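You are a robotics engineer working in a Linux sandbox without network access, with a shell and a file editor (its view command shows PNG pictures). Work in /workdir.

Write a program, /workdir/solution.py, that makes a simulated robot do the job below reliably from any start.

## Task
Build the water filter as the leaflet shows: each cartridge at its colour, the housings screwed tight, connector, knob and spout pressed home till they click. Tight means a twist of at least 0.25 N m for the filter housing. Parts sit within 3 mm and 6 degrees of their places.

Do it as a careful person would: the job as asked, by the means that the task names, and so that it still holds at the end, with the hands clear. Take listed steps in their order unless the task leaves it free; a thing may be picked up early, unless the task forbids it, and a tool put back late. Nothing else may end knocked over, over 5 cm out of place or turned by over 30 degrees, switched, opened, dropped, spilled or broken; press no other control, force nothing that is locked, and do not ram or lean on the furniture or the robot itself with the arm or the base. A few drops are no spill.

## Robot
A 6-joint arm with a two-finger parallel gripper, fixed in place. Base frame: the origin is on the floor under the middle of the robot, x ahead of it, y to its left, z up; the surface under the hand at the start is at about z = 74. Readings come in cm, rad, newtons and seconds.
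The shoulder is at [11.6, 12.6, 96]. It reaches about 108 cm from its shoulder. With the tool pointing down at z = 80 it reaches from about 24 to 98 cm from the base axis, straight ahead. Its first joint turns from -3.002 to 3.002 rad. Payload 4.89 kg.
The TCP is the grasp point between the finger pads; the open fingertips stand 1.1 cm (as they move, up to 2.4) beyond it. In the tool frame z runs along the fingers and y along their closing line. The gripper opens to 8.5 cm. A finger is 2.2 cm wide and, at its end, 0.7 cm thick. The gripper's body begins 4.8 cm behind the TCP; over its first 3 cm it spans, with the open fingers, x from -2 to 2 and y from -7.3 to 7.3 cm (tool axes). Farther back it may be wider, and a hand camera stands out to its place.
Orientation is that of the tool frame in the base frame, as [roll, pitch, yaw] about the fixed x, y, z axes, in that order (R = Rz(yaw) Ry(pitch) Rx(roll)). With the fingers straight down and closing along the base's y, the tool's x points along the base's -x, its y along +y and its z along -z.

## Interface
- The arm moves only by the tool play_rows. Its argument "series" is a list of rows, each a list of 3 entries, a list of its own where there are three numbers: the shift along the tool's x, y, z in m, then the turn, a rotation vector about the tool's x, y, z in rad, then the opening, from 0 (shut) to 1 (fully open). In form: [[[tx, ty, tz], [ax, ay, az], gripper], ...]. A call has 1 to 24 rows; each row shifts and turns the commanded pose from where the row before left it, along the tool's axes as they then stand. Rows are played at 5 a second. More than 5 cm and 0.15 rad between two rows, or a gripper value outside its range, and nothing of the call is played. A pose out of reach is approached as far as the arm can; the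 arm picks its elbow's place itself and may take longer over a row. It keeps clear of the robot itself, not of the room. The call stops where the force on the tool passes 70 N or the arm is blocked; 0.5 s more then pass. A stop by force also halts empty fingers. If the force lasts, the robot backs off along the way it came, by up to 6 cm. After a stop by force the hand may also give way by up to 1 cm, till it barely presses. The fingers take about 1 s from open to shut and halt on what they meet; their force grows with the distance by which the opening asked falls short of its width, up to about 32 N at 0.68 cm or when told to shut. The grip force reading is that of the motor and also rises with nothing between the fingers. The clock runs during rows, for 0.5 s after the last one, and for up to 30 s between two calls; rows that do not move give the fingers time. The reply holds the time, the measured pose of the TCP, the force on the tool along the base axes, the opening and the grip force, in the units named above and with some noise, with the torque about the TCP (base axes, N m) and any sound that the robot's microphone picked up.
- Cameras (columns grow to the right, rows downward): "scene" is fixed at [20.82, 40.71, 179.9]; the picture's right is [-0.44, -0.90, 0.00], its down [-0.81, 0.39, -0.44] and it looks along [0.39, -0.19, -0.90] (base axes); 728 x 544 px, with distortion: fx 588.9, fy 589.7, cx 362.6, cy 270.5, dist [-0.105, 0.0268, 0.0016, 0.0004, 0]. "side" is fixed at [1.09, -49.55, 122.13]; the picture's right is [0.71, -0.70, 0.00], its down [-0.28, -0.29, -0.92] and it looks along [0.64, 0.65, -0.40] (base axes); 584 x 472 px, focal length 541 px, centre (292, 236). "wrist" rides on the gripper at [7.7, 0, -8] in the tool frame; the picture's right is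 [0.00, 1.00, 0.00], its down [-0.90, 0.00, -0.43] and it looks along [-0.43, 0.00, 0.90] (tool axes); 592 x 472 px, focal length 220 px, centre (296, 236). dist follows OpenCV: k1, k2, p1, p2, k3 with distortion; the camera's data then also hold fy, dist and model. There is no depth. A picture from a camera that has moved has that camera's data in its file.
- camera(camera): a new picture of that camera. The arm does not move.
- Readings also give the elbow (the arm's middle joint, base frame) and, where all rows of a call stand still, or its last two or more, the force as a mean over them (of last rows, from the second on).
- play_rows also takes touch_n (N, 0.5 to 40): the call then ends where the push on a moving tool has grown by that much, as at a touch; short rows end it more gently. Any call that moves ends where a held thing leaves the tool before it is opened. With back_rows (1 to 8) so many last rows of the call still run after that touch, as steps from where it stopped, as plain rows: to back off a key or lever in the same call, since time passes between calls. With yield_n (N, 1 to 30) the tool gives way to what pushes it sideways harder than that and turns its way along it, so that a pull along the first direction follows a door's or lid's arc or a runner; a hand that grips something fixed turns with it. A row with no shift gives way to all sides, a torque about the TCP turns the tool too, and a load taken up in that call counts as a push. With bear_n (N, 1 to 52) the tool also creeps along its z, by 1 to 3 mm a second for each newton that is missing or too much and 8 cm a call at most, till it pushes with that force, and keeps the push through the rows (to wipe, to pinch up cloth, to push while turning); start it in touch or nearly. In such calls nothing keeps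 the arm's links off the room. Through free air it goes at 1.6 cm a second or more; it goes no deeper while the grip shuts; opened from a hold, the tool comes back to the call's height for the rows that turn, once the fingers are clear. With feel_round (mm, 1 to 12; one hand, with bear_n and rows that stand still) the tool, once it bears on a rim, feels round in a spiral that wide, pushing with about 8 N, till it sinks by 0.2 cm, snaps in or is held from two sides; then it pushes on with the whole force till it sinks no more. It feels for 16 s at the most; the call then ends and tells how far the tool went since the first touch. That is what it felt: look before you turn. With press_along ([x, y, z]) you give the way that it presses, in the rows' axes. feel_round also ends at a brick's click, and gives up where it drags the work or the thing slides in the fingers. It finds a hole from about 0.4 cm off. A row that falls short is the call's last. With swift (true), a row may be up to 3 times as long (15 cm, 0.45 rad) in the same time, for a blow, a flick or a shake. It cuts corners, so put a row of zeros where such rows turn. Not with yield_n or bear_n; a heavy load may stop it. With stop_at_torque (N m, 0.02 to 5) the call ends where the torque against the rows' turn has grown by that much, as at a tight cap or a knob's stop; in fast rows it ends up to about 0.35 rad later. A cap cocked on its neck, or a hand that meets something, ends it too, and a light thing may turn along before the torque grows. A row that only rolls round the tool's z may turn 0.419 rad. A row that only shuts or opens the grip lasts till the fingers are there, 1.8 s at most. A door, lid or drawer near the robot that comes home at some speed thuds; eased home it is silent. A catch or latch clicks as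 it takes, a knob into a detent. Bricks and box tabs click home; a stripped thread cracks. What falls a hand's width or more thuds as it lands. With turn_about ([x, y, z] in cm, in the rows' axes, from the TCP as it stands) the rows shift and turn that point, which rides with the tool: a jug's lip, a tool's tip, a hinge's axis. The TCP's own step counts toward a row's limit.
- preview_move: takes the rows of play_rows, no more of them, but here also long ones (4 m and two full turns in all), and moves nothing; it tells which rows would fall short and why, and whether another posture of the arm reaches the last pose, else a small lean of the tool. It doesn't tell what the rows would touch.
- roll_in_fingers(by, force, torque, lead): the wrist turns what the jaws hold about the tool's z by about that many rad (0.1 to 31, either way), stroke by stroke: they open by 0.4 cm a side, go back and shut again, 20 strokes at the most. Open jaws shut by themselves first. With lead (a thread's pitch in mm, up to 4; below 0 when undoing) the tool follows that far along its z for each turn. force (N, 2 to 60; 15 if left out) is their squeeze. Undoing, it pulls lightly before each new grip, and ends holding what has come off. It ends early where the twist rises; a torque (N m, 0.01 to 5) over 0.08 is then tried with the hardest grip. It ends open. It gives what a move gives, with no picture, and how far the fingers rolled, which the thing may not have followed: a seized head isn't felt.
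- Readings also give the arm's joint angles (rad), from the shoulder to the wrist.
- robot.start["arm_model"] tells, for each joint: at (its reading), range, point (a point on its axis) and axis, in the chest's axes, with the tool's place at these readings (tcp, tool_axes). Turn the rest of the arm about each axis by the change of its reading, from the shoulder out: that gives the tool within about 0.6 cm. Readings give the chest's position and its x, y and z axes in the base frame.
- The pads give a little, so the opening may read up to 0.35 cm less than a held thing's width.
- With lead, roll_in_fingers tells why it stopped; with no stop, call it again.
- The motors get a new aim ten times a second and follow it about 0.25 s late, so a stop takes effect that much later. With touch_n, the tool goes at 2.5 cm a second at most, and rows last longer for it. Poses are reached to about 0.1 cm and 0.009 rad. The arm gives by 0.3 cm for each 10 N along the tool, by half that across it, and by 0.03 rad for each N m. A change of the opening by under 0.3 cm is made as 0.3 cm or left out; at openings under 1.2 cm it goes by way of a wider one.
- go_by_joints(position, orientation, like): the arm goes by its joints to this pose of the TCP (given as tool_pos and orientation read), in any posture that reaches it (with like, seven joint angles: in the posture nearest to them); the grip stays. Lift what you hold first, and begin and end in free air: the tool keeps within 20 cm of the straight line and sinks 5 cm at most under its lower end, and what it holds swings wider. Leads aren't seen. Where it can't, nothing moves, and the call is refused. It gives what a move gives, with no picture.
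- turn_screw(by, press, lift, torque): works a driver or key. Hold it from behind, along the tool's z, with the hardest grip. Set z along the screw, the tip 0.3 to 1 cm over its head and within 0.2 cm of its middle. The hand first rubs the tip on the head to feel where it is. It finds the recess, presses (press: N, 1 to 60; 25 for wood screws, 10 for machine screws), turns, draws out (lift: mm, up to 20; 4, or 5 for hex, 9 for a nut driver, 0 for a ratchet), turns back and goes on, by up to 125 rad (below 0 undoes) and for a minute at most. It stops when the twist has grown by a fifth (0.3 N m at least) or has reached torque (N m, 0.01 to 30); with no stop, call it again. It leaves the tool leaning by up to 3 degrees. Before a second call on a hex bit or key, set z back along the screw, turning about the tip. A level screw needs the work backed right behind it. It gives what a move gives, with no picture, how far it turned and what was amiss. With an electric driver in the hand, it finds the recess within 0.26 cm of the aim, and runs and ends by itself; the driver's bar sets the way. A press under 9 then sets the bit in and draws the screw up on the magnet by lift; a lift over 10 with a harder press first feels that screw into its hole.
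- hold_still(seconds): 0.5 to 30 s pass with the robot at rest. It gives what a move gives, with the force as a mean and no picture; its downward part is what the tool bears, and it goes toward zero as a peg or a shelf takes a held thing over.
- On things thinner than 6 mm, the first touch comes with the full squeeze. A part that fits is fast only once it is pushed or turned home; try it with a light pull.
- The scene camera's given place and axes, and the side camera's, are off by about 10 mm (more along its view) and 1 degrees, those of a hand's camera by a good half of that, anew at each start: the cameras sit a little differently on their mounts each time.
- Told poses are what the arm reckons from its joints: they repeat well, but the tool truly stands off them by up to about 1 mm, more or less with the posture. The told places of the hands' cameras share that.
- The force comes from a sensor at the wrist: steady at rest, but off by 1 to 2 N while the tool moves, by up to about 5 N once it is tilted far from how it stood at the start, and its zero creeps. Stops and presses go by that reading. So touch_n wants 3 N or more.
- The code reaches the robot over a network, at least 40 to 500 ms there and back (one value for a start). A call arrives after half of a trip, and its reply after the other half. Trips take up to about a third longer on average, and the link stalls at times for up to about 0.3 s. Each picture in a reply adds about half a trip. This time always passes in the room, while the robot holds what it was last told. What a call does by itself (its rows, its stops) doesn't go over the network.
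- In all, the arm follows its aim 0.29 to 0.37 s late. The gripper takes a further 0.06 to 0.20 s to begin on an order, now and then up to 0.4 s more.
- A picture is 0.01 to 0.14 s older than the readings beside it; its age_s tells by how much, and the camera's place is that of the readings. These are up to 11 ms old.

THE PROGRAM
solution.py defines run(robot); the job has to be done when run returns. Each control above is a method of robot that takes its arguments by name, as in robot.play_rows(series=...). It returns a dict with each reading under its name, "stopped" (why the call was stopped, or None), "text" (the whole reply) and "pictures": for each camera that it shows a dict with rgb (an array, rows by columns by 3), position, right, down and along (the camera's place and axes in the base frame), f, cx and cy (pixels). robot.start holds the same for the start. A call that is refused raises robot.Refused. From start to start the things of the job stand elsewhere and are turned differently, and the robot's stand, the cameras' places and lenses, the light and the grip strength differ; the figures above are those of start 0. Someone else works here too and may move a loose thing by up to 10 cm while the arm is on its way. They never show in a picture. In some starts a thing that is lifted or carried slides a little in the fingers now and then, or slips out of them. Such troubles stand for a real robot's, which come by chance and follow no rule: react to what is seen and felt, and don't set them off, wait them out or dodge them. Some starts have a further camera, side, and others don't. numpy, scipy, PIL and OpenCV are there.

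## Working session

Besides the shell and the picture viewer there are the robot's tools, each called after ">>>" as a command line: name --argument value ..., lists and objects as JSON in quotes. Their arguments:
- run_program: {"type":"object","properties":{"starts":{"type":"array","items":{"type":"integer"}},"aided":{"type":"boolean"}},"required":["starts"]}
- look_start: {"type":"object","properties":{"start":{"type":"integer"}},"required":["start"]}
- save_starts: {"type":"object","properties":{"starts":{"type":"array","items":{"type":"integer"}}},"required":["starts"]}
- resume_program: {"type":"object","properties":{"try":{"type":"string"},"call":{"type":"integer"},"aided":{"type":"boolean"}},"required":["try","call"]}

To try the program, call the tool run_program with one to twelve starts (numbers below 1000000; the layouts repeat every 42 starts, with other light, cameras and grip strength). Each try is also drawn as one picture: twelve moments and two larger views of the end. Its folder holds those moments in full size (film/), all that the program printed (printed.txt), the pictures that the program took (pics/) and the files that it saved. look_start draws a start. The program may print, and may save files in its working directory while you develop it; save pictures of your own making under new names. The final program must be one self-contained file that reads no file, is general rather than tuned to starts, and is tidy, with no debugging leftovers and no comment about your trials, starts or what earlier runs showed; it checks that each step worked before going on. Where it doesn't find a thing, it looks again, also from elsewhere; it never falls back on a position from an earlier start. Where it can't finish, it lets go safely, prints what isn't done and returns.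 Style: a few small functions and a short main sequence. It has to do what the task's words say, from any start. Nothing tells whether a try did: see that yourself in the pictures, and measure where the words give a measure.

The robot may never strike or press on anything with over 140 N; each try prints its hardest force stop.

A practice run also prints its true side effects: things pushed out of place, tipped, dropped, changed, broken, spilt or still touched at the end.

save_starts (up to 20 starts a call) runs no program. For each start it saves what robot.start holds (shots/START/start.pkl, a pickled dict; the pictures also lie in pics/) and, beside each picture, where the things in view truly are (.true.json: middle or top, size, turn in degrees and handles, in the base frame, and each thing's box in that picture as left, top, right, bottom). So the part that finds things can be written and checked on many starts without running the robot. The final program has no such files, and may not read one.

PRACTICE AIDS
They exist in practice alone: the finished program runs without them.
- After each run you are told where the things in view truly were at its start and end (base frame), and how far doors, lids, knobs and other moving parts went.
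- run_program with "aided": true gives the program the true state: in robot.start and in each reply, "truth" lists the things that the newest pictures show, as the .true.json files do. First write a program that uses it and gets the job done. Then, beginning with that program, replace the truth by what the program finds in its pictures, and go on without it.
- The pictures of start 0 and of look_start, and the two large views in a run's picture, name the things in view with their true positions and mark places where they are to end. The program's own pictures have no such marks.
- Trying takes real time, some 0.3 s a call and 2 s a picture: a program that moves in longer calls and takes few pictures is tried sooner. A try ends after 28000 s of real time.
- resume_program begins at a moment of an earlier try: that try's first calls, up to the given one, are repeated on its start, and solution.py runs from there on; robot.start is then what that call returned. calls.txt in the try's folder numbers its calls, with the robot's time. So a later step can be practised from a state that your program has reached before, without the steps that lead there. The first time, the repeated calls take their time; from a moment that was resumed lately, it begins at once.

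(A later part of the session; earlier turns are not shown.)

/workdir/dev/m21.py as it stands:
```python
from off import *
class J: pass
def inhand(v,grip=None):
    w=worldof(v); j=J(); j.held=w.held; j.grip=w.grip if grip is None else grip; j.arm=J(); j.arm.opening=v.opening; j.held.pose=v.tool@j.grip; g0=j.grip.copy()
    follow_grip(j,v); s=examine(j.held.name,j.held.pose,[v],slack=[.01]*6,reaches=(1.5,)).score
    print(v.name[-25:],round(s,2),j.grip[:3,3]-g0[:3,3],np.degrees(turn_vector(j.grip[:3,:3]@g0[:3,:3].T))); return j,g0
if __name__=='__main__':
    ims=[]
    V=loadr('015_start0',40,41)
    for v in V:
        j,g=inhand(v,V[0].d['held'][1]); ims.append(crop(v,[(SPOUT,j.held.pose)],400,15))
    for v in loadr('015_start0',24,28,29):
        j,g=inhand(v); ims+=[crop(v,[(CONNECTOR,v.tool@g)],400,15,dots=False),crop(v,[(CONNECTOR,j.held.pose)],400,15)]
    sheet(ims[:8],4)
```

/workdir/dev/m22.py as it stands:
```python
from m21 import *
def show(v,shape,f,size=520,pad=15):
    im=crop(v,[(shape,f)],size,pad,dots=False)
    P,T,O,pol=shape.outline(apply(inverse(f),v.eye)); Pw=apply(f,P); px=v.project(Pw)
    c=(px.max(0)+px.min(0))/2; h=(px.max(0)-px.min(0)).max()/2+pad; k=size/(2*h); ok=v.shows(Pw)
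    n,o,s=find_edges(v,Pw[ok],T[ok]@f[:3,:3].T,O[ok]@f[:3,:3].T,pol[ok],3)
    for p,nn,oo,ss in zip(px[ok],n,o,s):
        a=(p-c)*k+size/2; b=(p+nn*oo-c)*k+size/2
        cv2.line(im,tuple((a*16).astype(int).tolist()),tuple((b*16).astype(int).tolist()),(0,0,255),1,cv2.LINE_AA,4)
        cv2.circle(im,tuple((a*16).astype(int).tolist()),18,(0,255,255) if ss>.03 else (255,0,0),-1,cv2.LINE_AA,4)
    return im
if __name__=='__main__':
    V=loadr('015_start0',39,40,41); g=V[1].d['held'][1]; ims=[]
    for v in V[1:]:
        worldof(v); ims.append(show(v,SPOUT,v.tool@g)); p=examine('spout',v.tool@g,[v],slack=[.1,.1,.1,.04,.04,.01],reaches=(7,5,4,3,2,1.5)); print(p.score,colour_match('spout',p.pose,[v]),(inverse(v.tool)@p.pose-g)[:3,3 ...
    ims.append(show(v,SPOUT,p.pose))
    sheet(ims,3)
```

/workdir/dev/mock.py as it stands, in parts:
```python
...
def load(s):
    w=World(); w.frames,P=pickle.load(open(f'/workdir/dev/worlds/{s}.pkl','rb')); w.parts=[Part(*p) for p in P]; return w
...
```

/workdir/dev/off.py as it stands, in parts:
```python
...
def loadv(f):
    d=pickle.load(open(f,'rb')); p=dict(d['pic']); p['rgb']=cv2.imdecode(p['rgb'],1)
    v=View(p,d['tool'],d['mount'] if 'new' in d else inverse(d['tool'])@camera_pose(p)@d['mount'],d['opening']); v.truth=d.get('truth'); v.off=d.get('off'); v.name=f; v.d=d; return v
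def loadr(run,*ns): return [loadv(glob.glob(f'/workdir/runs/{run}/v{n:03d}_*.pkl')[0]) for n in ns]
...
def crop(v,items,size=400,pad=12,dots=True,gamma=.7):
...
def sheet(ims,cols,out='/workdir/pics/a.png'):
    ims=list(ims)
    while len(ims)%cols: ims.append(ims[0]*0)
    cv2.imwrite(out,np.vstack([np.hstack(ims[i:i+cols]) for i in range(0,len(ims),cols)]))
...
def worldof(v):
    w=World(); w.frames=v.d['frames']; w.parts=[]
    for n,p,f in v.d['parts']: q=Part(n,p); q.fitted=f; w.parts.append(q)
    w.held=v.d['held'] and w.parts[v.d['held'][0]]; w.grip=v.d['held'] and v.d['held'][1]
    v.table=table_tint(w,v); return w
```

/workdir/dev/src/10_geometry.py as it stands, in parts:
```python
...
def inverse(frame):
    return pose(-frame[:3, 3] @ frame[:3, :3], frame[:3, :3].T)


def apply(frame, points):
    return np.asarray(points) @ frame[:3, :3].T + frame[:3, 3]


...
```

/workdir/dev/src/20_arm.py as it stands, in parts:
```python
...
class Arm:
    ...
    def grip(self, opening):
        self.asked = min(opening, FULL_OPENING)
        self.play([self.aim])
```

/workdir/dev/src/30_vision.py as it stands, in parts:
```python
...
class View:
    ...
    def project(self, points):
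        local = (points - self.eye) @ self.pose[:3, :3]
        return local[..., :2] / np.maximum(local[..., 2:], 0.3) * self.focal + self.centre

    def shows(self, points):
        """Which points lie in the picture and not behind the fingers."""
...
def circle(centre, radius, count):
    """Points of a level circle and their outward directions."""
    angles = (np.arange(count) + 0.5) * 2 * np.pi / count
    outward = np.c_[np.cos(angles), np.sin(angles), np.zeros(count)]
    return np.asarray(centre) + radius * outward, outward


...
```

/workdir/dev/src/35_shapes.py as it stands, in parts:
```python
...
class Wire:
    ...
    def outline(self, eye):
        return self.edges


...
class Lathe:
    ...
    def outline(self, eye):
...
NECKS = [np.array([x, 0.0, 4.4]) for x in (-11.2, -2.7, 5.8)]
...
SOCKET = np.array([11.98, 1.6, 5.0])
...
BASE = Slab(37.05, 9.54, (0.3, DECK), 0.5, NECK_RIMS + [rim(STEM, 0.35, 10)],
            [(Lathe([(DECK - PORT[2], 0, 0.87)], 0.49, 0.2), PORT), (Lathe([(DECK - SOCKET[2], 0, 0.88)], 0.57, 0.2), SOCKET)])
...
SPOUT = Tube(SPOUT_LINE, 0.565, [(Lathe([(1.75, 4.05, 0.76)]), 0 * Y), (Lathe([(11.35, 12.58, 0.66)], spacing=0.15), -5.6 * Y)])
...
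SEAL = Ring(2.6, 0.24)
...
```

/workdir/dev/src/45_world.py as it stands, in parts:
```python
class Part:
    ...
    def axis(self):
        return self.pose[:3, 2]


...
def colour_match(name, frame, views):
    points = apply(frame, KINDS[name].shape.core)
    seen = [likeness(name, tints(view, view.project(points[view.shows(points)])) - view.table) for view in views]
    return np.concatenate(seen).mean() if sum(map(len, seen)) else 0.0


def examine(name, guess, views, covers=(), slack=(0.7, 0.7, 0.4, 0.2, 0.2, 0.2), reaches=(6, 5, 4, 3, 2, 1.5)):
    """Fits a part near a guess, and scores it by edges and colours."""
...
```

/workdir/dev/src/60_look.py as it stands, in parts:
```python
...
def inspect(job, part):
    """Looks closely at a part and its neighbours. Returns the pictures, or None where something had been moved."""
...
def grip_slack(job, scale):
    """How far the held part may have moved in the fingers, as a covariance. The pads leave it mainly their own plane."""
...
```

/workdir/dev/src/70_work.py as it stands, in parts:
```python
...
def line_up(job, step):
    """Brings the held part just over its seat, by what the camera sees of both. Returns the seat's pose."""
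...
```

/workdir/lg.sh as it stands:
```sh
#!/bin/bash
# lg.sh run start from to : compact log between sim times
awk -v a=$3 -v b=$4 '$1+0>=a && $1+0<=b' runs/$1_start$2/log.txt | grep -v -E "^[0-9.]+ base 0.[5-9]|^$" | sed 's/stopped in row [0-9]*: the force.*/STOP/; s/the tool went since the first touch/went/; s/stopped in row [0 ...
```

```bash
cd /workdir; ./lg.sh 016 8 235 280 170; cd dev; cat > m30.py <<'E'
from m22 import *
ims=[]
for r,ns in (('016_start8',(67,68)),('016_start4',(107,108,115,116))):
  for v in loadr(r,*ns):
    w=worldof(v); nm='sediment cartridge' if '8' in r[-1] else 'connector'
    p=[q for q in w.parts if q.name==nm][0]
    ims.append(crop(v,[(p.shape,p.pose)],300,40))
    print(r,examine(nm,p.pose,[v]).score,colour_match(nm,p.pose,[v]),v.table)
for v in loadr('016_start3',64,65):
    w=worldof(v); ims.append(cv2.resize(v.rgb[:,60:532,::-1],(300,300)))
    print(v.name,[(t['centre']) for t in v.truth if 'cap' in t['name']])
sheet(ims,4)
E
timeout 100 python3 m30.py
```

```text
243.60 #56 inspect sediment cartridge False [-32.23 6.63 5.30] moved [0.00 0.00 0.00] err[0.00 -0.02 0.00] t0/0
251.30 search_near
261.40 #62 inspect sediment cartridge False [-32.29 6.67 5.29] moved [0.00 0.00 0.00] err[-0.05 0.02 -0.00] t0/0
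268.20 search_near
277.50 #68 inspect sediment cartridge False [-32.22 6.63 5.30] moved [0.00 0.00 0.00] err[0.02 -0.01 0.01] t0/0Traceback (most recent call last):
  File "/workdir/dev/m30.py", line 6, in <module>
    p=[q for q in w.parts if q.name==nm][0]
      ~~~~~~~~~~~~~~~~~~~~~~~~~~~~~~~~~~^^^
IndexError: list index out of range
```

View /workdir/pics/a.png

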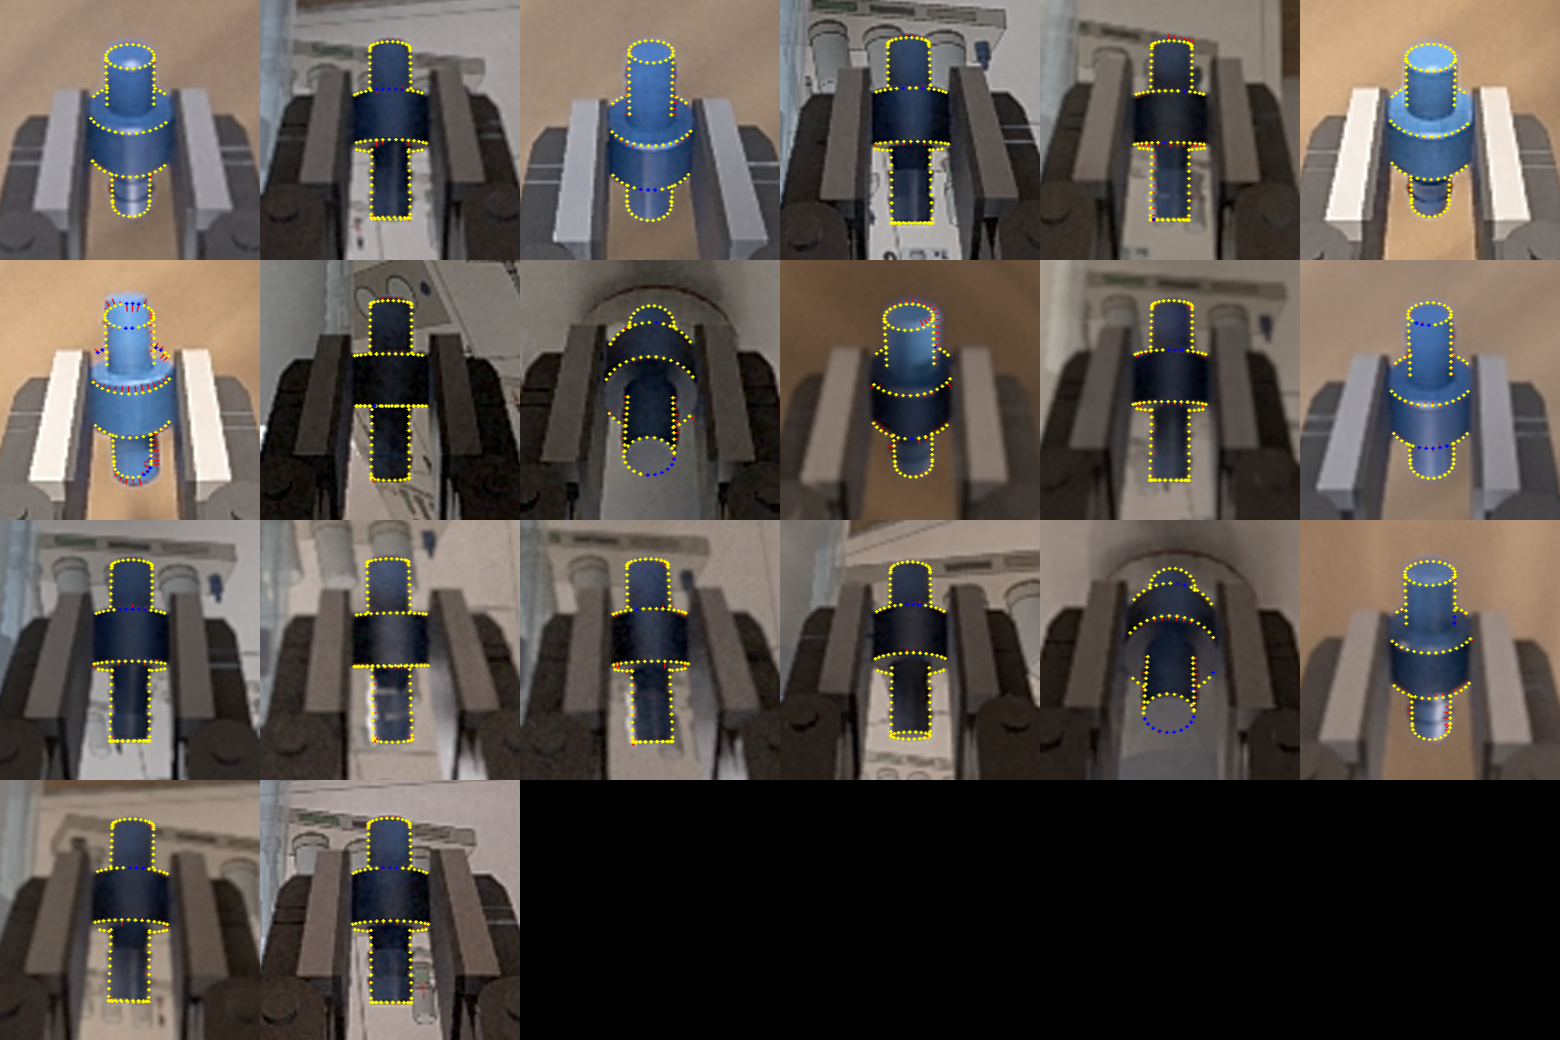

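```bash
cd /workdir/dev; ls ../runs/016_start8/v0[56]* | tr '\n' ' ' | sed 's/..\/runs\/016_start8\///g'; cat > m30.py <<'E'
from m22 import *
ims=[]
for r,ns in (('016_start8',(55,56)),('016_start4',(107,108,115,116))):
  w0=None
  for v in loadr(r,*ns):
    w=worldof(v); nm='sediment cartridge' if '8' in r[-1] else 'connector'
    L=[q for q in w.parts if q.name==nm]; p=L[0] if L else p
    ims.append(crop(v,[(p.shape,p.pose)],300,40))
    print(r,examine(nm,p.pose,[v]).score,colour_match(nm,p.pose,[v]),v.table)
for v in loadr('016_start3',64,65):
    w=worldof(v); ims.append(cv2.resize(v.rgb[:,60:532,::-1],(300,300)))
    print(v.name,[(t['centre']) for t in v.truth if 'cap' in t['name']])
sheet(ims,4)
E
timeout 100 python3 m30.py
```

```text
v050_search_near.pkl v051_inspect.pkl v052_inspect.pkl v053_search_near.pkl v054_search_near.pkl v055_search_near.pkl v056_search_near.pkl v057_inspect.pkl v058_inspect.pkl v059_search_near.pkl v060_search_near.pkl v061_search_near.pkl v062_search_near.pkl v063_inspect.pkl v064_inspect.pkl v065_search_near.pkl v066_search_near.pkl v067_search_near.pkl v068_search_near.pkl v069_inspect.pkl Traceback (most recent call last):
  File "/workdir/dev/m30.py", line 7, in <module>
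    L=[q for q in w.parts if q.name==nm]; p=L[0] if L else p
                                                           ^
NameError: name 'p' is not defined. Did you mean: 'np'?
```

```bash
cd /workdir/dev; sed -i 's/(55,56)/(51,52)/' m30.py; timeout 100 python3 m30.py
```

```text
016_start8 0.6122707822896525 0.5705943230605421 [ 0.34  -0.387 -1.744]
016_start8 0.34294954607695116 0.1933798975176881 [ 0.35  -0.408 -1.837]
016_start4 0.848202162178214 0.9079116831956527 [ 0.263 -0.331 -0.637]
016_start4 0.9092500216680593 0.8913878233307173 [ 0.257 -0.337 -0.721]
016_start4 0.6535803181916532 0.7669996037574989 [ 0.27  -0.343 -0.72 ]
016_start4 0.2896436272297357 0.5758327125154965 [ 0.271 -0.35  -0.789]
/workdir/runs/016_start3/v064_inspect.pkl [[61.5, 46.6, 75.6], [61.6, 52.9, 75.6], [55.5, 30.5, 85.0]]
/workdir/runs/016_start3/v065_pick.pkl [[61.5, 46.6, 75.6], [61.6, 52.9, 75.6], [55.5, 30.5, 85.0]]
```

View /workdir/pics/a.png

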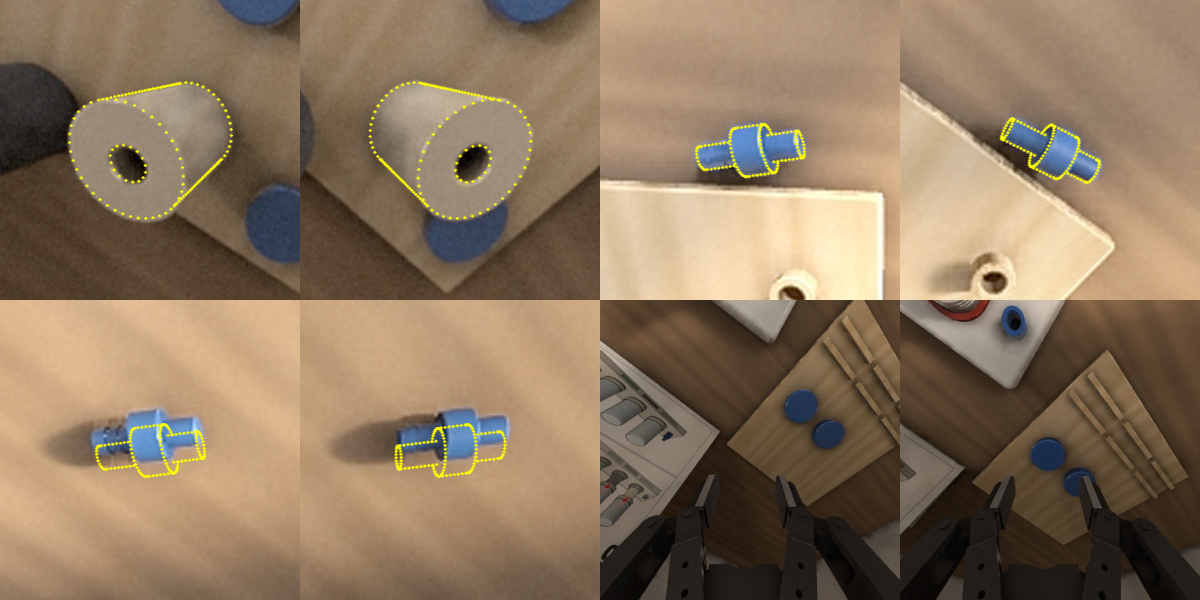

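```bash
cd /workdir; grep -H SLID runs/016_start*/log.txt | grep -v "let_go" | sed 's/runs\/016_start//; s/\/log.txt//' | cut -c1-135 | awk '{k=substr($1,1,2) $4; if (n[k]++<4) print}' | head -60
```

```text
10:1379.20 SLID insert spout [0.19 0.02 -0.23] tilt 9 / 0.20 w 1.16 down [-0.00 0.01 1.00]
10:1414.80 SLID insert spout [0.18 -0.06 -0.38] tilt 14 / 0.30 w 1.16 down [-0.00 0.01 1.00]
10:1448.20 SLID insert spout [0.36 0.07 -0.74] tilt 23 / 0.68 w 1.16 down [0.00 -0.00 1.00]
10:1480.20 SLID insert spout [0.45 0.12 -2.31] tilt 58 / 9.23 w 1.16 down [-0.09 -0.12 0.99]
2:269.00 SLID set_down carbon cartridge [-13.61 -1.94 5.30] tilt 90 / 86.24 w 2.49 down [-0.68 0.21 0.70]
2:270.00 SLID recover carbon cartridge [-2.01 -4.42 -0.47] tilt 90 / 86.20 w 2.49 down [-0.68 0.21 0.70]
2:1042.30 SLID line_up collar [3.90 3.36 15.29] tilt 62 / 16.22 w 2.16 down [-0.03 -0.19 0.98]
2:1043.40 SLID recover collar [0.09 0.50 0.18] tilt 67 / 16.38 w 2.16 down [-0.03 -0.19 0.98]
4:965.20 SLID line_up connector [-11.71 9.53 12.90] tilt 89 / 61.71 w 0.72 down [-0.30 0.28 0.91]
5:644.40 SLID line_up housing [-0.01 -0.09 0.67] tilt 0 / 0.17 w 5.33 down [-0.00 -0.00 1.00]
5:714.40 SLID set_down housing [0.01 -0.10 0.29] tilt 7 / 0.12 w 5.33 down [-0.77 -0.00 0.64]
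5:913.40 SLID line_up housing [0.01 -0.01 -0.76] tilt 1 / 0.43 w 5.27 down [-0.00 0.01 1.00]
6:1315.40 SLID insert spout [0.11 -0.29 -0.14] tilt 2 / 0.38 w 1.16 down [0.02 0.01 1.00]
8:544.50 SLID line_up cap [-1.00 0.12 11.65] tilt 0 / 0.18 w 3.17 down [-0.00 0.00 1.00]
8:599.40 SLID insert cap [-0.01 0.01 -0.30] tilt 0 / 0.35 w 4.39 down [0.01 -0.00 1.00]
8:1689.00 SLID insert spout [0.15 0.06 -0.26] tilt 1 / 0.26 w 1.15 down [0.06 -0.01 1.00]
8:1833.40 SLID insert spout [0.20 -0.05 -0.23] tilt 2 / 1.59 w 1.15 down [0.18 0.00 0.98]
9:989.80 SLID set_down connector [-4.66 -0.28 12.32] tilt 90 / 89.80 w 0.71 down [-0.00 -0.00 1.00]
9:991.00 SLID recover connector [-2.31 -3.71 0.09] tilt 90 / 89.80 w 0.71 down [-0.00 -0.00 1.00]
9:1115.70 SLID insert connector [-0.25 0.08 -0.19] tilt 2 / 0.40 w 1.77 down [0.56 -0.01 0.83]
9:1475.40 SLID insert spout [0.08 -0.17 -0.31] tilt 5 / 0.22 w 1.15 down [0.04 0.01 1.00]
9:1587.50 SLID insert spout [0.41 0.09 -0.57] tilt 27 / 3.13 w 1.15 down [-0.09 -0.01 1.00]
9:1980.60 SLID insert spout [0.19 -0.09 -0.53] tilt 30 / 0.23 w 1.15 down [-0.00 0.03 1.00]
```

```bash
cd /workdir; ./lg.sh 016 10 1260 1420 175; for s in 1 3 4 6 7 8 11; do echo "== $s"; grep -A9 "picked w 1.1" runs/016_start$s/log.txt | grep -E "insert|INSERT" | sed 's/stopped in row [0-9]*: the force.*/STOP/; s/the tool went since the first touch/went/; s/stopped in row [0-9]*: it sank.*/SANK/' | cut -c1-170 | head -5; done
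```

```text
    1277.20 insert bear_=22 feel_=4 at [11.92 1.60 18.23] F [-0.80 -2.50 7.40] Tz 0.00 w 1.16 went: [0.02, 0.06, -0.05]
1277.20 NOT INSERTED short 2.15 [0.08 -0.19]
1281.50 #138 inhand 0.62 0.69 [0.29 0.03 -0.06] deg 1.46 err[-0.10 0.17 -0.11] t2/4
1284.20 #139 inhand 0.61 0.67 [-0.17 0.00 -0.04] deg 0.70 err[-0.04 0.27 -0.11] t1/2
    1288.80 insert touch=4 at [11.96 1.50 18.24] F [-0.60 -0.30 0.60] Tz 0.00 w 1.16 STOP
    1306.50 insert bear_=22 feel_=5 at [11.72 1.02 18.20] F [-0.20 -3.70 7.70] Tz -0.01 w 1.16 went: [-0.51, 0.23, -0.05]
1306.50 NOT INSERTED short 2.22 [-0.41 0.05]
1308.40 SETBACK fit_part the spout did not go home
1308.40 recover
1313.50 #140 inhand 0.68 0.73 [-0.00 -0.02 -0.05] deg 0.17 err[0.03 0.30 -0.18] t0/3
1316.10 #141 inhand 0.61 0.66 [0.01 -0.00 -0.04] deg 0.09 err[-0.05 0.24 -0.10] t0/3
    1320.60 insert touch=4 at [11.97 1.45 18.16] F [-0.30 -0.40 0.20] Tz 0.00 w 1.16 STOP
    1338.30 insert bear_=22 feel_=3 at [11.90 1.71 18.12] F [-2.40 0.20 8.30] Tz 0.00 w 1.16 went: [0.25, 0.07, -0.05]
1338.30 NOT INSERTED short 2.22 [0.09 0.07]
1342.70 #142 inhand 0.66 0.68 [-0.04 0.03 -0.04] deg 0.25 err[-0.06 0.35 -0.14] t0/3
1345.40 #143 inhand 0.57 0.60 [-0.16 0.01 -0.02] deg 0.69 err[-0.08 0.35 -0.14] t1/3
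    1349.90 insert touch=4 at [11.98 1.48 18.11] F [-0.30 -0.20 1.10] Tz 0.02 w 1.16 STOP
    1357.00 insert bear_=22 feel_=4 at [12.37 1.55 17.06] F [0.10 -0.10 2.30] Tz 0.00 w 1.16 went: [0.08, -0.38, -1.06] SANK
1357.00 NOT INSERTED short 1.21 [-0.06 -0.45]
1361.80 #144 inhand 0.58 0.63 [0.31 0.01 -0.10] deg 1.63 err[-0.03 0.41 -0.19] t2/6
1364.50 #145 inhand 0.62 0.64 [-0.09 0.01 -0.05] deg 0.41 err[0.01 0.50 0.01] t0/5
    1370.70 insert touch=4 at [11.90 1.31 17.92] F [-0.60 -0.30 0.00] Tz -0.01 w 1.16 STOP
1379.20 SLID insert spout [0.19 0.02 -0.23] tilt 9 / 0.20 w 1.16 down [-0.00 0.01 1.00]
    1379.20 insert bear_=22 feel_=5 at [11.91 1.19 15.79] F [-0.20 -0.40 2.10] Tz 0.01 w 1.16 went: [-0.2, 0.01, -1.27] SANK
1379.20 NOT INSERTED short 0.09 [-0.27 0.03]
1381.80 SETBACK fit_part the spout did not go home
1381.80 recover
1386.90 #146 inhand 0.46 0.56 [-0.17 -0.05 -0.25] deg 0.35 err[-0.04 0.79 -0.05] t0/9
1389.60 #147 inhand 0.53 0.61 [-0.10 -0.03 0.18] deg 0.36 err[-0.05 0.88 -0.30] t1/9
    1394.80 insert touch=4 at [12.00 1.17 17.11] F [0.20 -0.50 -0.20] Tz 0.01 w 1.16
    1397.10 insert touch=4 at [11.94 1.26 15.75] F [-0.30 0.10 1.00] Tz 0.01 w 1.16 STOP
1414.80 SLID insert spout [0.18 -0.06 -0.38] tilt 14 / 0.30 w 1.16 down [-0.00 0.01 1.00]
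    1414.80 insert bear_=22 feel_=3 at [11.90 1.11 15.58] F [1.60 -1.30 6.00] Tz 0.04 w 1.16 went: [-0.18, 0.06, -0.18]
1414.80 NOT INSERTED short -0.03 [-0.07 -0.01]
1420.00 #148 inhand 0.40 0.53 [-0.44 0.02 0.02] deg 0.15 err[-0.12 1.58 -0.60] t0/14
== 1
    1126.90 insert touch=4 at [12.01 1.58 18.23] F [0.20 -0.90 0.10] Tz 0.02 w 1.16 STOP
    1145.80 insert bear_=22 feel_=3 at [12.17 1.67 16.25] F [-0.60 2.80 6.80] Tz 0.00 w 1.16 went: [0.08, -0.17, -0.05]
1145.80 NOT INSERTED short 0.10 [0.11 -0.08]
== 3
    993.40 insert touch=4 at [12.01 1.57 18.32] F [0.40 -0.80 0.20] Tz 0.00 w 1.16 STOP
    1001.80 insert bear_=22 feel_=3 at [11.78 1.62 16.01] F [-0.30 0.10 1.30] Tz 0.00 w 1.16 went: [-0.01, 0.27, -2.31] heard: snap SANK
1001.80 inserted short -0.19 [0.11 0.33]
== 4
    1393.80 insert touch=4 at [11.96 1.51 18.49] F [-0.60 -1.30 -0.20] Tz 0.07 w 1.16 STOP
    1401.70 insert bear_=22 feel_=3 at [12.27 1.24 16.29] F [-3.30 -1.60 1.70] Tz 0.06 w 1.16 went: [-0.3, -0.26, -2.21] heard: snap SANK
1401.70 inserted short 0.12 [-0.13 -0.22]
== 6
    1265.70 insert touch=4 at [11.93 1.54 18.16] F [0.30 1.20 -0.10] Tz 0.00 w 1.16 STOP
    1285.10 insert bear_=22 feel_=3 at [12.10 1.65 16.11] F [-0.40 3.70 5.70] Tz 0.00 w 1.16 went: [0.05, -0.19, -0.05]
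1285.10 NOT INSERTED short 0.03 [0.14 -0.02]
== 7
    1127.00 insert touch=4 at [11.99 1.59 18.23] F [-1.50 0.20 0.10] Tz 0.01 w 1.16 STOP
    1133.00 insert bear_=22 feel_=3 at [11.96 1.65 16.01] F [-1.20 0.80 1.40] Tz 0.05 w 1.16 went: [0.05, 0.02, -2.23] heard: snap SANK
1133.00 inserted short -0.04 [0.20 0.03]
== 8
    1514.00 insert touch=4 at [11.88 1.59 17.54] F [-0.50 0.30 0.80] Tz 0.01 w 1.15
    1516.20 insert touch=4 at [11.91 1.60 16.17] F [0.10 0.10 3.30] Tz 0.02 w 1.15
    1533.70 insert bear_=22 feel_=3 at [12.11 1.63 16.13] F [-0.30 3.70 8.80] Tz 0.02 w 1.15 went: [0.02, -0.21, -0.03]
1533.70 NOT INSERTED short 0.05 [0.07 -0.02]
== 11
    891.00 insert touch=4 at [12.01 1.50 18.39] F [-1.30 -0.10 1.10] Tz 0.00 w 1.16 STOP
    899.20 insert bear_=22 feel_=3 at [11.98 1.17 16.18] F [-1.40 0.40 1.00] Tz -0.03 w 1.16 went: [-0.32, 0.0, -2.21] heard: snap SANK
899.20 inserted short 0.01 [-0.36 0.03]
```

```bash
cd /workdir/dev; cat > m31.py <<'E'
from m22 import *
def zoom(v,items,c3,h=30,size=390,dots=True):
    c=v.project(c3); k=size/(2*h); M=np.array([[k,0,size/2-k*c[0]],[0,k,size/2-k*c[1]]])
    im=cv2.warpAffine((255*(v.rgb/255.)**.7).astype('u1'),M,(size,size),flags=cv2.INTER_CUBIC)[:,:,::-1].copy()
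    for (s,f),col in zip(items,[(0,255,255),(0,0,255),(0,255,0)]):
        P=apply(f,s.outline(apply(inverse(f),v.eye))[0])
        for p in v.project(P)[v.shows(P)]: cv2.circle(im,tuple(np.round((M@np.r_[p,1])*16).astype(int).tolist()),14,col,-1,cv2.LINE_AA,4)
    return im
def spoutviews(s,run='016'):
    out=[]
    for f in sorted(glob.glob(f'/workdir/runs/{run}_start{s}/v*line_up.pkl')):
        d=pickle.load(open(f,'rb'))
        if d['held'] and d['parts'][d['held'][0]][0]=='spout': out.append(f)
    return out
if __name__=='__main__':
  ims=[]
  for s in (1,3,4,6,7,8,9,10,11):
    F=spoutviews(s); v=loadv(F[1]); w=worldof(v); B=w.frames['base']
    j=J(); j.held=w.held; j.grip=w.grip; j.arm=J(); j.arm.opening=v.opening; j.arm.pose=v.tool; j.held.pose=v.tool@j.grip
    p=examine('spout',j.held.pose,[v],slack=grip_slack(j,1),reaches=(7,5,4,3,2,1.5))
    print(s,F[1][-16:],round(p.score,2),apply(inverse(B),p.place),'slant',np.degrees(np.arctan2(j.grip[0,2],-j.grip[2,2])).round(),'arc',(j.grip[:3,:3]@-Y).round(1))
    ims.append(zoom(v,[(SPOUT,p.pose),(BASE,B)],apply(B,SOCKET+1.5*Z),28))
  sheet(ims,3)
E
timeout 200 python3 m31.py
```

```text
1 v139_line_up.pkl 0.73 [11.939  1.438  6.179] slant -1.0 arc [ 1.  0. -0.]
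3 v126_line_up.pkl 0.79 [12.006  1.583  6.149] slant -0.0 arc [ 1. -0. -0.]
4 v177_line_up.pkl 0.66 [11.974  1.594  6.186] slant 10.0 arc [-1.   0.  -0.2]
6 v151_line_up.pkl 0.58 [11.918  1.46   6.246] slant -1.0 arc [ 1. -0. -0.]
7 v148_line_up.pkl 0.67 [12.107  1.387  6.287] slant -1.0 arc [ 1. -0. -0.]
8 v246_line_up.pkl 0.71 [11.954  1.533  6.233] slant -1.0 arc [ 1.  0. -0.]
9 v159_line_up.pkl 0.76 [11.956  1.879  6.131] slant -0.0 arc [ 1.  0. -0.]
10 v135_line_up.pkl 0.66 [12.035  1.717  6.261] slant -0.0 arc [ 1. -0. -0.]
11 v121_line_up.pkl 0.68 [12.009  1.582  6.246] slant 0.0 arc [-1.  0. -0.]
```

View /workdir/pics/a.png

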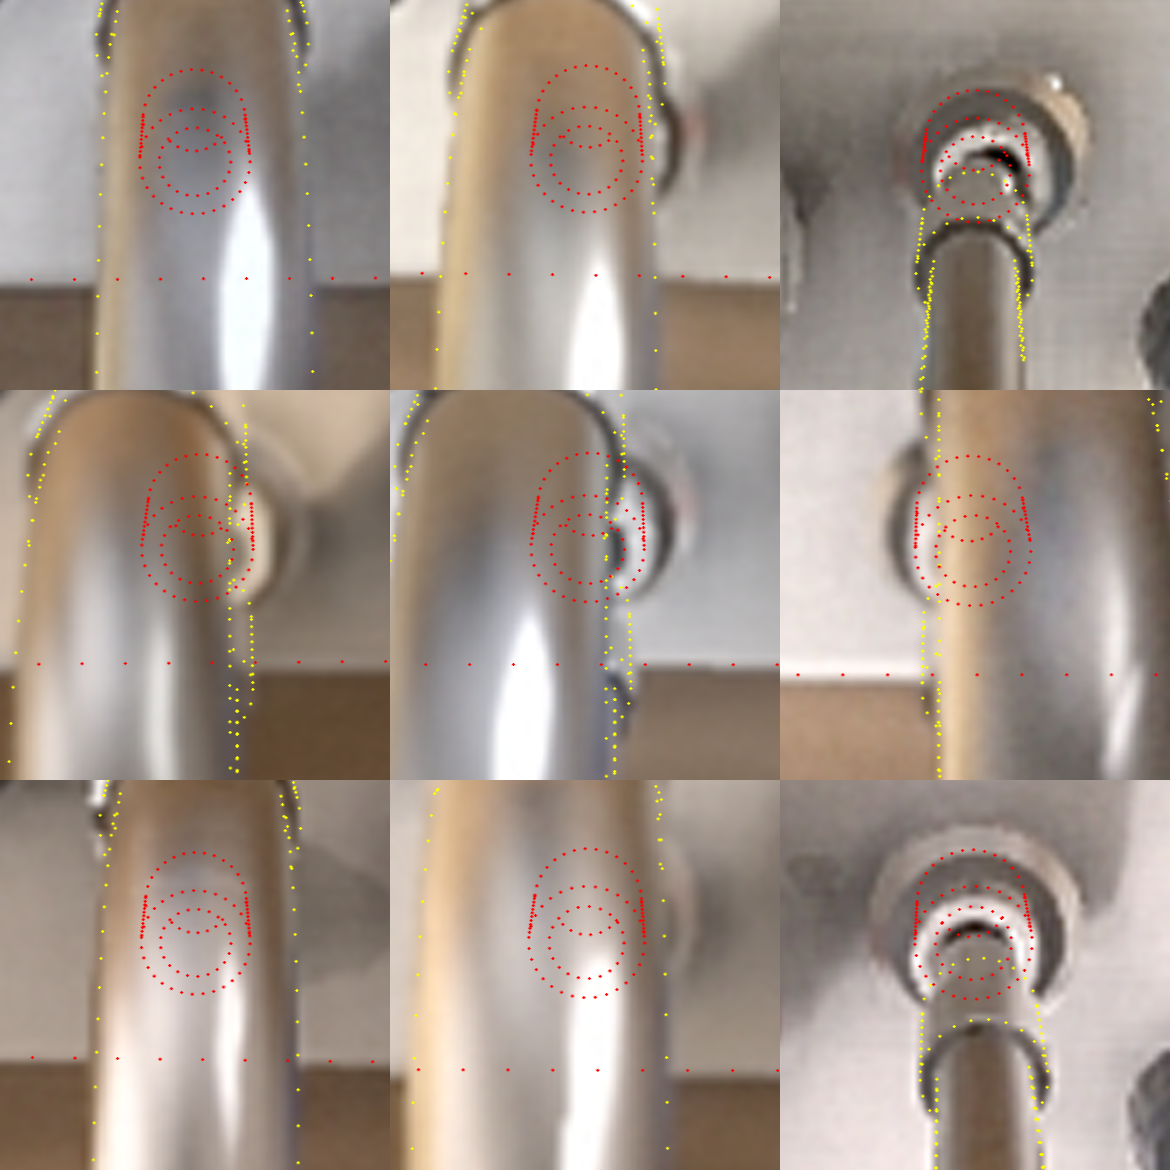

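```bash
cd /workdir; for w in "picked w 2.7" "picked w 1.[78]"; do for s in 1 2 3 4 6 7 8 9 10 11; do awk -v w="$w" '$0~w{on=1} on&&/DONE/{on=0} on&&/insert |INSERT|inserted/{print}' runs/016_start$s/log.txt | sed 's/stopped in row [0-9]*: the force.*/STOP/; s/the tool went since the first touch/went/; s/stopped in row [0-9]*: it sank.*/SANK/; s/ *[0-9.]* insert //; s/F \[[^]]*\] Tz [^ ]* w [^ ]*//; s/^[0-9.]* //; s/bear_=.*feel_=//; s/touch=4 at//; s/heard: //; s/went: //' | cut -c1-70 | head -7 | tr '\n' '|' | cut -c1-330; echo; done; echo; done; python3 - <<'E'
import pickle,numpy as np
s=pickle.load(open('/workdir/shots/0/start.pkl','rb')); print([ (j['range']) for j in s['arm_model']['joints']] if 'joints' in s['arm_model'] else s['arm_model'])
E
```

```text
 [16.03 -1.72 6.66]  STOP|3 at [16.05 -1.66 5.31]  [0.06, -0.03, -1.33] snap SANK|inserted short -0.46 [0.17 -0.05]|

 [16.02 -1.78 6.56]  STOP|3 at [16.06 -1.77 5.58]  [-0.06, -0.05, -0.1] snap SANK|inserted short -0.04 [0.03 -0.05]|

 [15.98 -1.85 6.72]  STOP|3 at [16.11 -1.68 5.39]  [0.18, -0.09, -1.29] snap SANK|inserted short -0.43 [0.23 -0.10]|

 [16.02 -1.72 6.64]  STOP|3 at [16.00 -1.67 5.57]  [0.02, 0.02, -0.13] snap SANK|inserted short -0.02 [0.08 -0.03]|

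 [16.03 -1.84 6.69]  STOP|3 at [16.06 -1.65 5.50]  [0.05, -0.01, -0.17] snap SANK|inserted short -0.33 [0.15 -0.08]|


 [16.01 -1.86 6.77]  STOP|3 at [16.04 -1.66 5.60]  [0.19, 0.02, -1.18] snap SANK|inserted short -0.26 [0.30 -0.04]|

 [16.01 -1.74 6.50]  STOP|3 at [16.07 -1.70 5.46]  [0.02, -0.04, -0.17] snap SANK|inserted short -0.11 [0.10 -0.07]|

 [16.02 -1.80 6.16] | [15.97 -1.82 5.89] |3 at [16.05 -1.59 5.24]  [0.21, -0.03, -0.45] snap SANK|inserted short -0.54 [0.18 -0.03]|

 [16.05 -1.82 6.09] | [16.01 -1.78 5.72]  STOP|3 at [16.05 -1.89 5.59]  [-0.1, -0.05, -0.1] snap SANK|inserted short -0.05 [-0.04 -0.05]|


 [-17.22 -2.12 7.39]  STOP|3 at [-17.10 -1.76 5.68]  [0.38, -0.13, -1.68] snap SANK|inserted short -0.11 [0.52 -0.14]|

 [-17.12 -1.72 7.20]  STOP|3 at [-17.15 -1.71 6.03]  [-0.05, 0.02, -1.09] snap SANK|inserted short 0.09 [0.16 -0.02]|

 [-17.23 -2.19 7.22] | [-17.18 -2.14 7.04]  STOP|3 at [-17.12 -2.00 5.40]  [0.16, -0.04, -1.63] snap SANK|inserted short -1.09 [0.40 -0.06]|

 [-19.40 -2.81 7.80] | [-19.39 -2.81 7.41] |3 at [-19.39 -3.10 6.07]  [-0.28, 0.01, -0.17]|NOT INSERTED short -1.28 [-0.18 0.07]| [-19.44 -2.84 7.73] | [-19.45 -2.79 7.34] |4 at [-19.53 -2.74 6.05]  [0.09, 0.04, -0.05]|

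 [-17.31 -2.18 7.11]  STOP|3 at [-17.19 -1.90 5.40]  [0.27, -0.17, -1.7] snap SANK|inserted short -0.25 [0.46 -0.15]|

 [-17.20 -2.11 7.31]  STOP|3 at [-16.91 -2.01 7.23]  [0.07, -0.3, -0.06]|NOT INSERTED short 1.06 [0.07 -0.32]| [-17.19 -2.16 7.26]  STOP|4 at [-17.22 -2.17 7.21]  [0.01, 0.03, -0.04]|NOT INSERTED short 1.09 [-0.05 -0.02]| [-17.22 -2.10 7.24]  STOP|

 [-17.24 -2.36 6.95]  STOP|3 at [-17.21 -2.82 5.96]  [-0.43, -0.02, -0.97] SANK|NOT INSERTED short 0.60 [-0.33 0.01]| [-17.79 -4.18 7.57] | [-17.70 -4.10 7.14] |4 at [-18.15 -4.98 5.19]  [-0.85, 0.49, -0.48]|NOT INSERTED short -1.85 [-0.94 0.15]|

 [-17.68 -1.83 7.41]  STOP|3 at [-17.83 -1.97 6.66]  [-0.13, 0.15, -0.74] SANK|NOT INSERTED short 0.54 [-0.14 0.07]| [-18.31 -2.83 7.22] | [-18.30 -2.85 7.14]  STOP|4 at [-18.41 -3.03 6.04]  [-0.17, 0.14, -1.09] SANK|NOT INSERTED short -0.66 [-0.20 -0.02]|

 [-17.25 -2.22 7.27]  STOP|3 at [-16.97 -2.15 7.21]  [0.06, -0.29, -0.06]|NOT INSERTED short 1.05 [0.07 -0.33]| [-17.36 -2.48 7.22]  STOP|4 at [-17.44 -2.41 7.17]  [0.08, 0.05, -0.04]|NOT INSERTED short 1.03 [0.01 0.07]| [-17.33 -2.40 7.23]  STOP|

 [-17.19 -1.87 7.23]  STOP|3 at [-17.15 -1.85 6.10]  [0.08, -0.04, -1.11] snap SANK|inserted short 0.03 [0.10 0.01]|


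{'at': [-0.41731, -0.01484, 0.0, 1.70431, 1.69053, 1.5708, -0.41836], 'range': [[-2.96706, 2.96706], [-1.65806, 1.95477], [0.0, 0.0], [0.03491, 2.86234], [-1.15192, 4.76475], [-2.96706, 2.96706], [-3.05433, 3.05433]], 'point': [[6.0, 0.0, 0.0], [11.59, 12.62, 0.0], [11.59, 12.62, 0.0], [5.71, 0.89, 42.5], [41.29, -14.88, 37.85], [46.44, -3.27, 37.85], [55.59, -7.33, 27.86]], 'axis': [[0.0, 0.0, 1.0], [0.4053, 0.9142, 0.0], [0.0, 0.0, 0.0], [0.4053, 0.9142, 0.0], [-0.4053, -0.9142, 0.0], [-0.9142, 0.4053, -0.001], [0.0009, -0.0004, -1.0]], 'slides': [False, False, False, False, False, False, False], 'tcp': [55.6, -7.34, 13.65], 'tool_axes': [[-1.0, -0.001, -0.0009], [-0.001, 1.0, -0.0004], [0.0009, -0.0004, -1.0]]}
```

```bash
cd /workdir; ./lg.sh 016 0 120 260 170 | head -40; cd dev; cat > m32.py <<'E'
from m31 import *
ims=[]
for v in loadr('016_start0',30,31,32,33,34,35):
    w=worldof(v); B=w.frames['base']
    print(v.name[-18:],[(apply(inverse(B),np.array(t['centre'])).round(2),t['tilt']) for t in v.truth if 'seal' in t['name']][-1:])
    ims.append(zoom(v,[(SEAL,v.tool@w.grip)] if w.held else [],apply(B,NECKS[2]),70,420))
sheet(ims,3)
E
timeout 100 python3 m32.py
```

```text
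122.90 #22 inspect seal True [-31.47 -0.26 1.95] moved [-0.02 -0.02 -0.02] err[-0.06 0.03 -0.02] t0/0
122.90 grasp 0 s cost 0.63 slant 0.00 lean 0.00 gap 1.50 seats True roll 0.08
136.40 picked w 0.68 f 31.10 [0.04 0.00 -0.13]
140.10 #24 inhand 0.77 0.76 [0.02 -0.04 -0.06] deg 0.88 err[0.00 -0.01 0.04] t1/1
142.30 #25 inhand 0.79 0.80 [0.01 -0.01 -0.04] deg 0.36 err[0.06 -0.02 0.05] t1/0
144.50 drop_seal
    150.90 drop_seal touch=3 at [-0.62 0.04 6.98] F [0.20 -0.10 0.10] Tz -0.01 w 0.64 STOP
152.90 SLID let_go seal [0.03 0.13 1.44] tilt 0 / 6.98 w 1.48 down [0.02 0.14 0.99]
154.90 #26 SITS seal 0.66 [-0.03 0.09 -0.04] deg 0.26 err[0.01 0.02 -0.08] t0/0
154.90 DONE seal err[0.01 0.02 -0.08] t0/0 
162.10 #28 inspect seal True [-38.46 0.48 1.97] moved [-0.04 -0.03 -0.08] err[-0.07 -0.01 -0.04] t0/0
162.10 grasp 0 s cost 0.63 slant 0.00 lean 0.00 gap 1.50 seats True roll -0.10
175.40 picked w 0.64 f 31.30 [0.08 0.00 -0.15]
179.80 #30 inhand 0.83 0.81 [-0.04 -0.05 -0.10] deg 2.19 err[-0.03 0.01 -0.01] t2/3
182.10 #31 inhand 0.77 0.75 [0.03 -0.02 -0.03] deg 0.98 err[-0.04 -0.06 -0.00] t1/1
184.30 drop_seal
    187.60 drop_seal touch=3 at [7.74 -0.53 7.07] F [0.00 -0.40 0.90] Tz 0.02 w 0.64 STOP
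    189.40 drop_seal touch=3 at [7.73 -0.52 7.02] F [0.90 -0.10 0.70] Tz -0.02 w 0.64 STOP
191.00 SLID let_go seal [0.01 0.03 0.53] tilt 16 / 6.95 w 1.48 down [0.04 0.15 0.99]
193.00 #32 SITS NOT seal 0.28 [0.01 0.03 0.08] deg 0.05 err[-0.03 -0.03 -0.99] t0/16
198.80 #34 SITS NOT seal 0.21 [-0.11 -0.00 0.06] deg 1.46 err[-0.03 -0.03 -0.99] t0/16
198.80 SETBACK fit_part the seal does not sit right
198.80 recover
208.40 search_near
219.40 #40 inspect seal False [5.80 0.00 3.00] moved [0.00 0.00 0.00] err[-0.03 -0.03 -0.99] t0/16
219.40 search_everywhere
219.40 survey
250.10 search_everywhere
250.10 survey
0/v030_line_up.pkl [(array([-11.25,   0.06,   3.08]), 0)]
0/v031_line_up.pkl [(array([-11.22,   0.05,   3.07]), 0)]
/v032_fit_part.pkl [(array([-11.19,   0.02,   3.09]), 0)]
/v033_fit_part.pkl [(array([-11.19,   0.02,   3.09]), 0)]
/v034_fit_part.pkl [(array([-11.19,   0.02,   3.09]), 0)]
0/v035_inspect.pkl [(array([-11.19,   0.02,   3.09]), 0)]
```

View /workdir/pics/a.png

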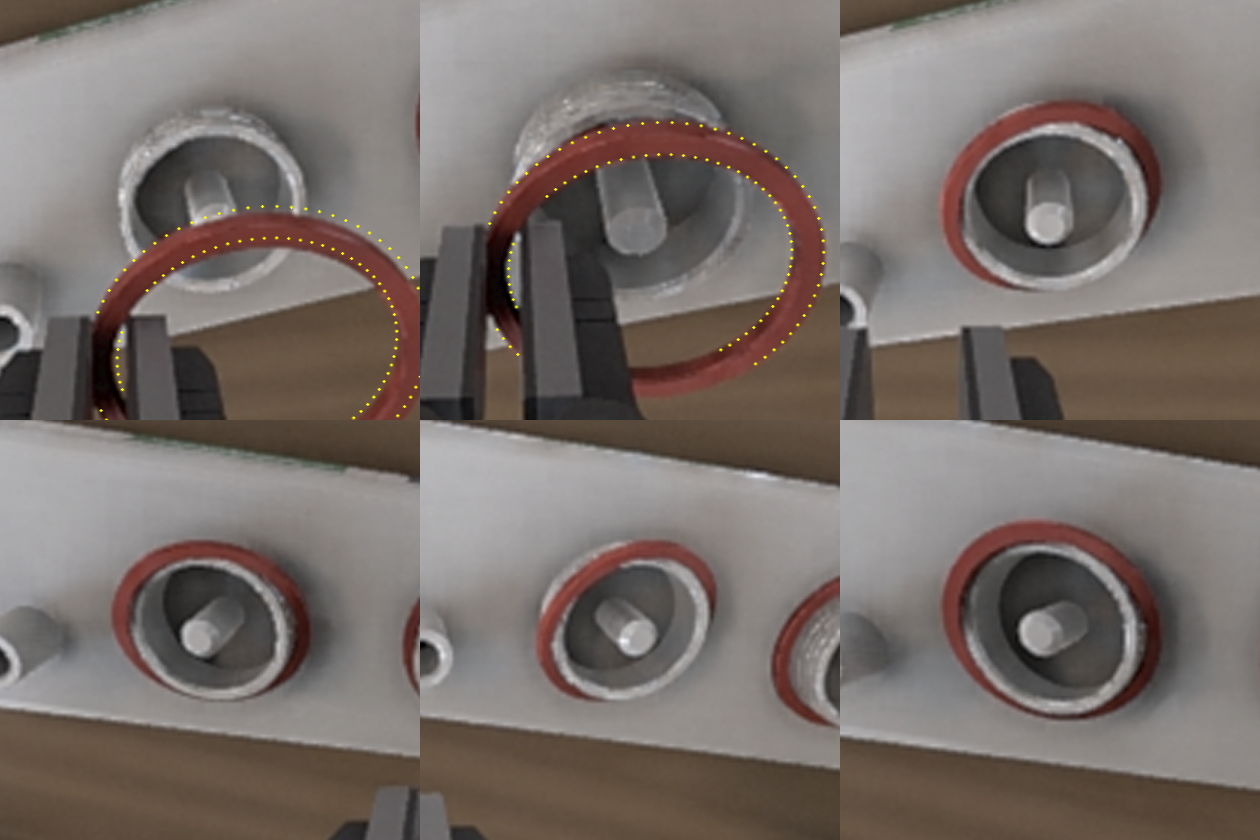

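```bash
cd /workdir; ./lg.sh 016 2 1030 1120 150 | head -20; cd dev; cat > m33.py <<'E'
from m31 import *
F=sorted(glob.glob('/workdir/runs/016_start2/v*inspect.pkl'))[-2:]
ims=[]
for f in F:
    v=loadv(f); w=worldof(v); p=[q for q in w.parts if q.name=='collar'][0]; B=w.frames['base']
    print(f,apply(inverse(B),p.place),p.axis@B[:3,:3])
    ims.append(zoom(v,[(p.shape,p.pose)],p.place,75,450))
sheet(ims,2)
E
timeout 100 python3 m33.py
```

```text
1039.20 picked w 3.27 f 42.60 [0.03 0.00 0.01]
1042.30 SLID line_up collar [3.90 3.36 15.29] tilt 62 / 16.22 w 2.16 down [-0.03 -0.19 0.98]
    1042.30 line_up at [23.94 -8.09 17.88] F [-0.20 -0.80 1.10] Tz 0.01 w 2.16 heard: thud stopped in row 13: the held thing left the tool; the comman
1042.30 SETBACK line_up a move was cut short (stopped in row 13: the held thing left the tool; the commanded pose is now the measured one)
1042.30 recover
1043.40 SLID recover collar [0.09 0.50 0.18] tilt 67 / 16.38 w 2.16 down [-0.03 -0.19 0.98]
1046.00 search_near
1056.20 audit
1056.20 refind_base
1064.10 search_everywhere
1064.10 survey
1103.70 #157 inspect collar True [19.58 -0.90 -0.17] moved [-0.14 0.08 -1.64] err[-0.25 -0.26 -2.01] t99/67
1103.70 grasp 2 s cost inf
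1103.70 SETBACK choose_grasp the collar lies where it can't be gripped
1103.70 recover
1114.00 #159 inspect collar True [19.09 -0.61 -0.35] moved [0.30 0.48 -0.18] err[-0.74 0.02 -2.19] t98/67
1114.00 grasp 2 s cost inf
1114.00 SETBACK choose_grasp the collar lies where it can't be gripped
1114.00 recover
/workdir/runs/016_start2/v189_inspect.pkl [13.906 13.102  1.151] [-0.024  0.935  0.353]
/workdir/runs/016_start2/v190_inspect.pkl [13.906 13.102  1.151] [-0.024  0.935  0.353]
```

View /workdir/pics/a.png

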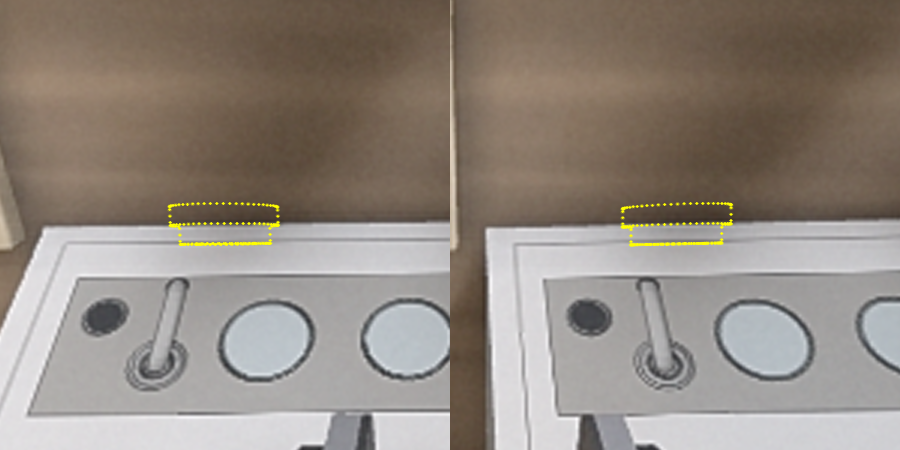

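```bash
cd /workdir/dev; ls ../runs/016_start2/v1[345]* | sed 's/.*\///' | tr '\n' ' '; cat > m33.py <<'E'
from m31 import *
ims=[]
for v in loadr('016_start2',140,141,142,143,156,157):
    w=worldof(v); B=w.frames['base']; c=np.array([58.3,-6.4,75.6]); print(apply(inverse(B),c),apply(inverse(w.frames['spout board']),c))
    ims.append(zoom(v,[(p.shape,p.pose) for p in w.parts if p.name=='collar'],c,45,400))
sheet(ims,3)
E
timeout 100 python3 m33.py | tail -1
```

```text
v130_set_down.pkl v131_inspect.pkl v132_inspect.pkl v133_pick.pkl v134_line_up.pkl v135_line_up.pkl v136_fit_part.pkl v137_inspect.pkl v138_inspect.pkl v139_pick.pkl v140_search_near.pkl v141_search_near.pkl v142_search_near.pkl v143_search_near.pkl v144_refind_base.pkl v145_refind_base.pkl v146_survey.pkl v147_survey.pkl v148_survey.pkl v149_survey.pkl v150_survey.pkl v151_survey.pkl v152_survey.pkl v153_survey.pkl v154_survey.pkl v155_survey.pkl v156_inspect.pkl v157_inspect.pkl v158_inspect.pkl v159_inspect.pkl [19.828 -0.631  1.738] [-13.124  -2.698   1.688]
```

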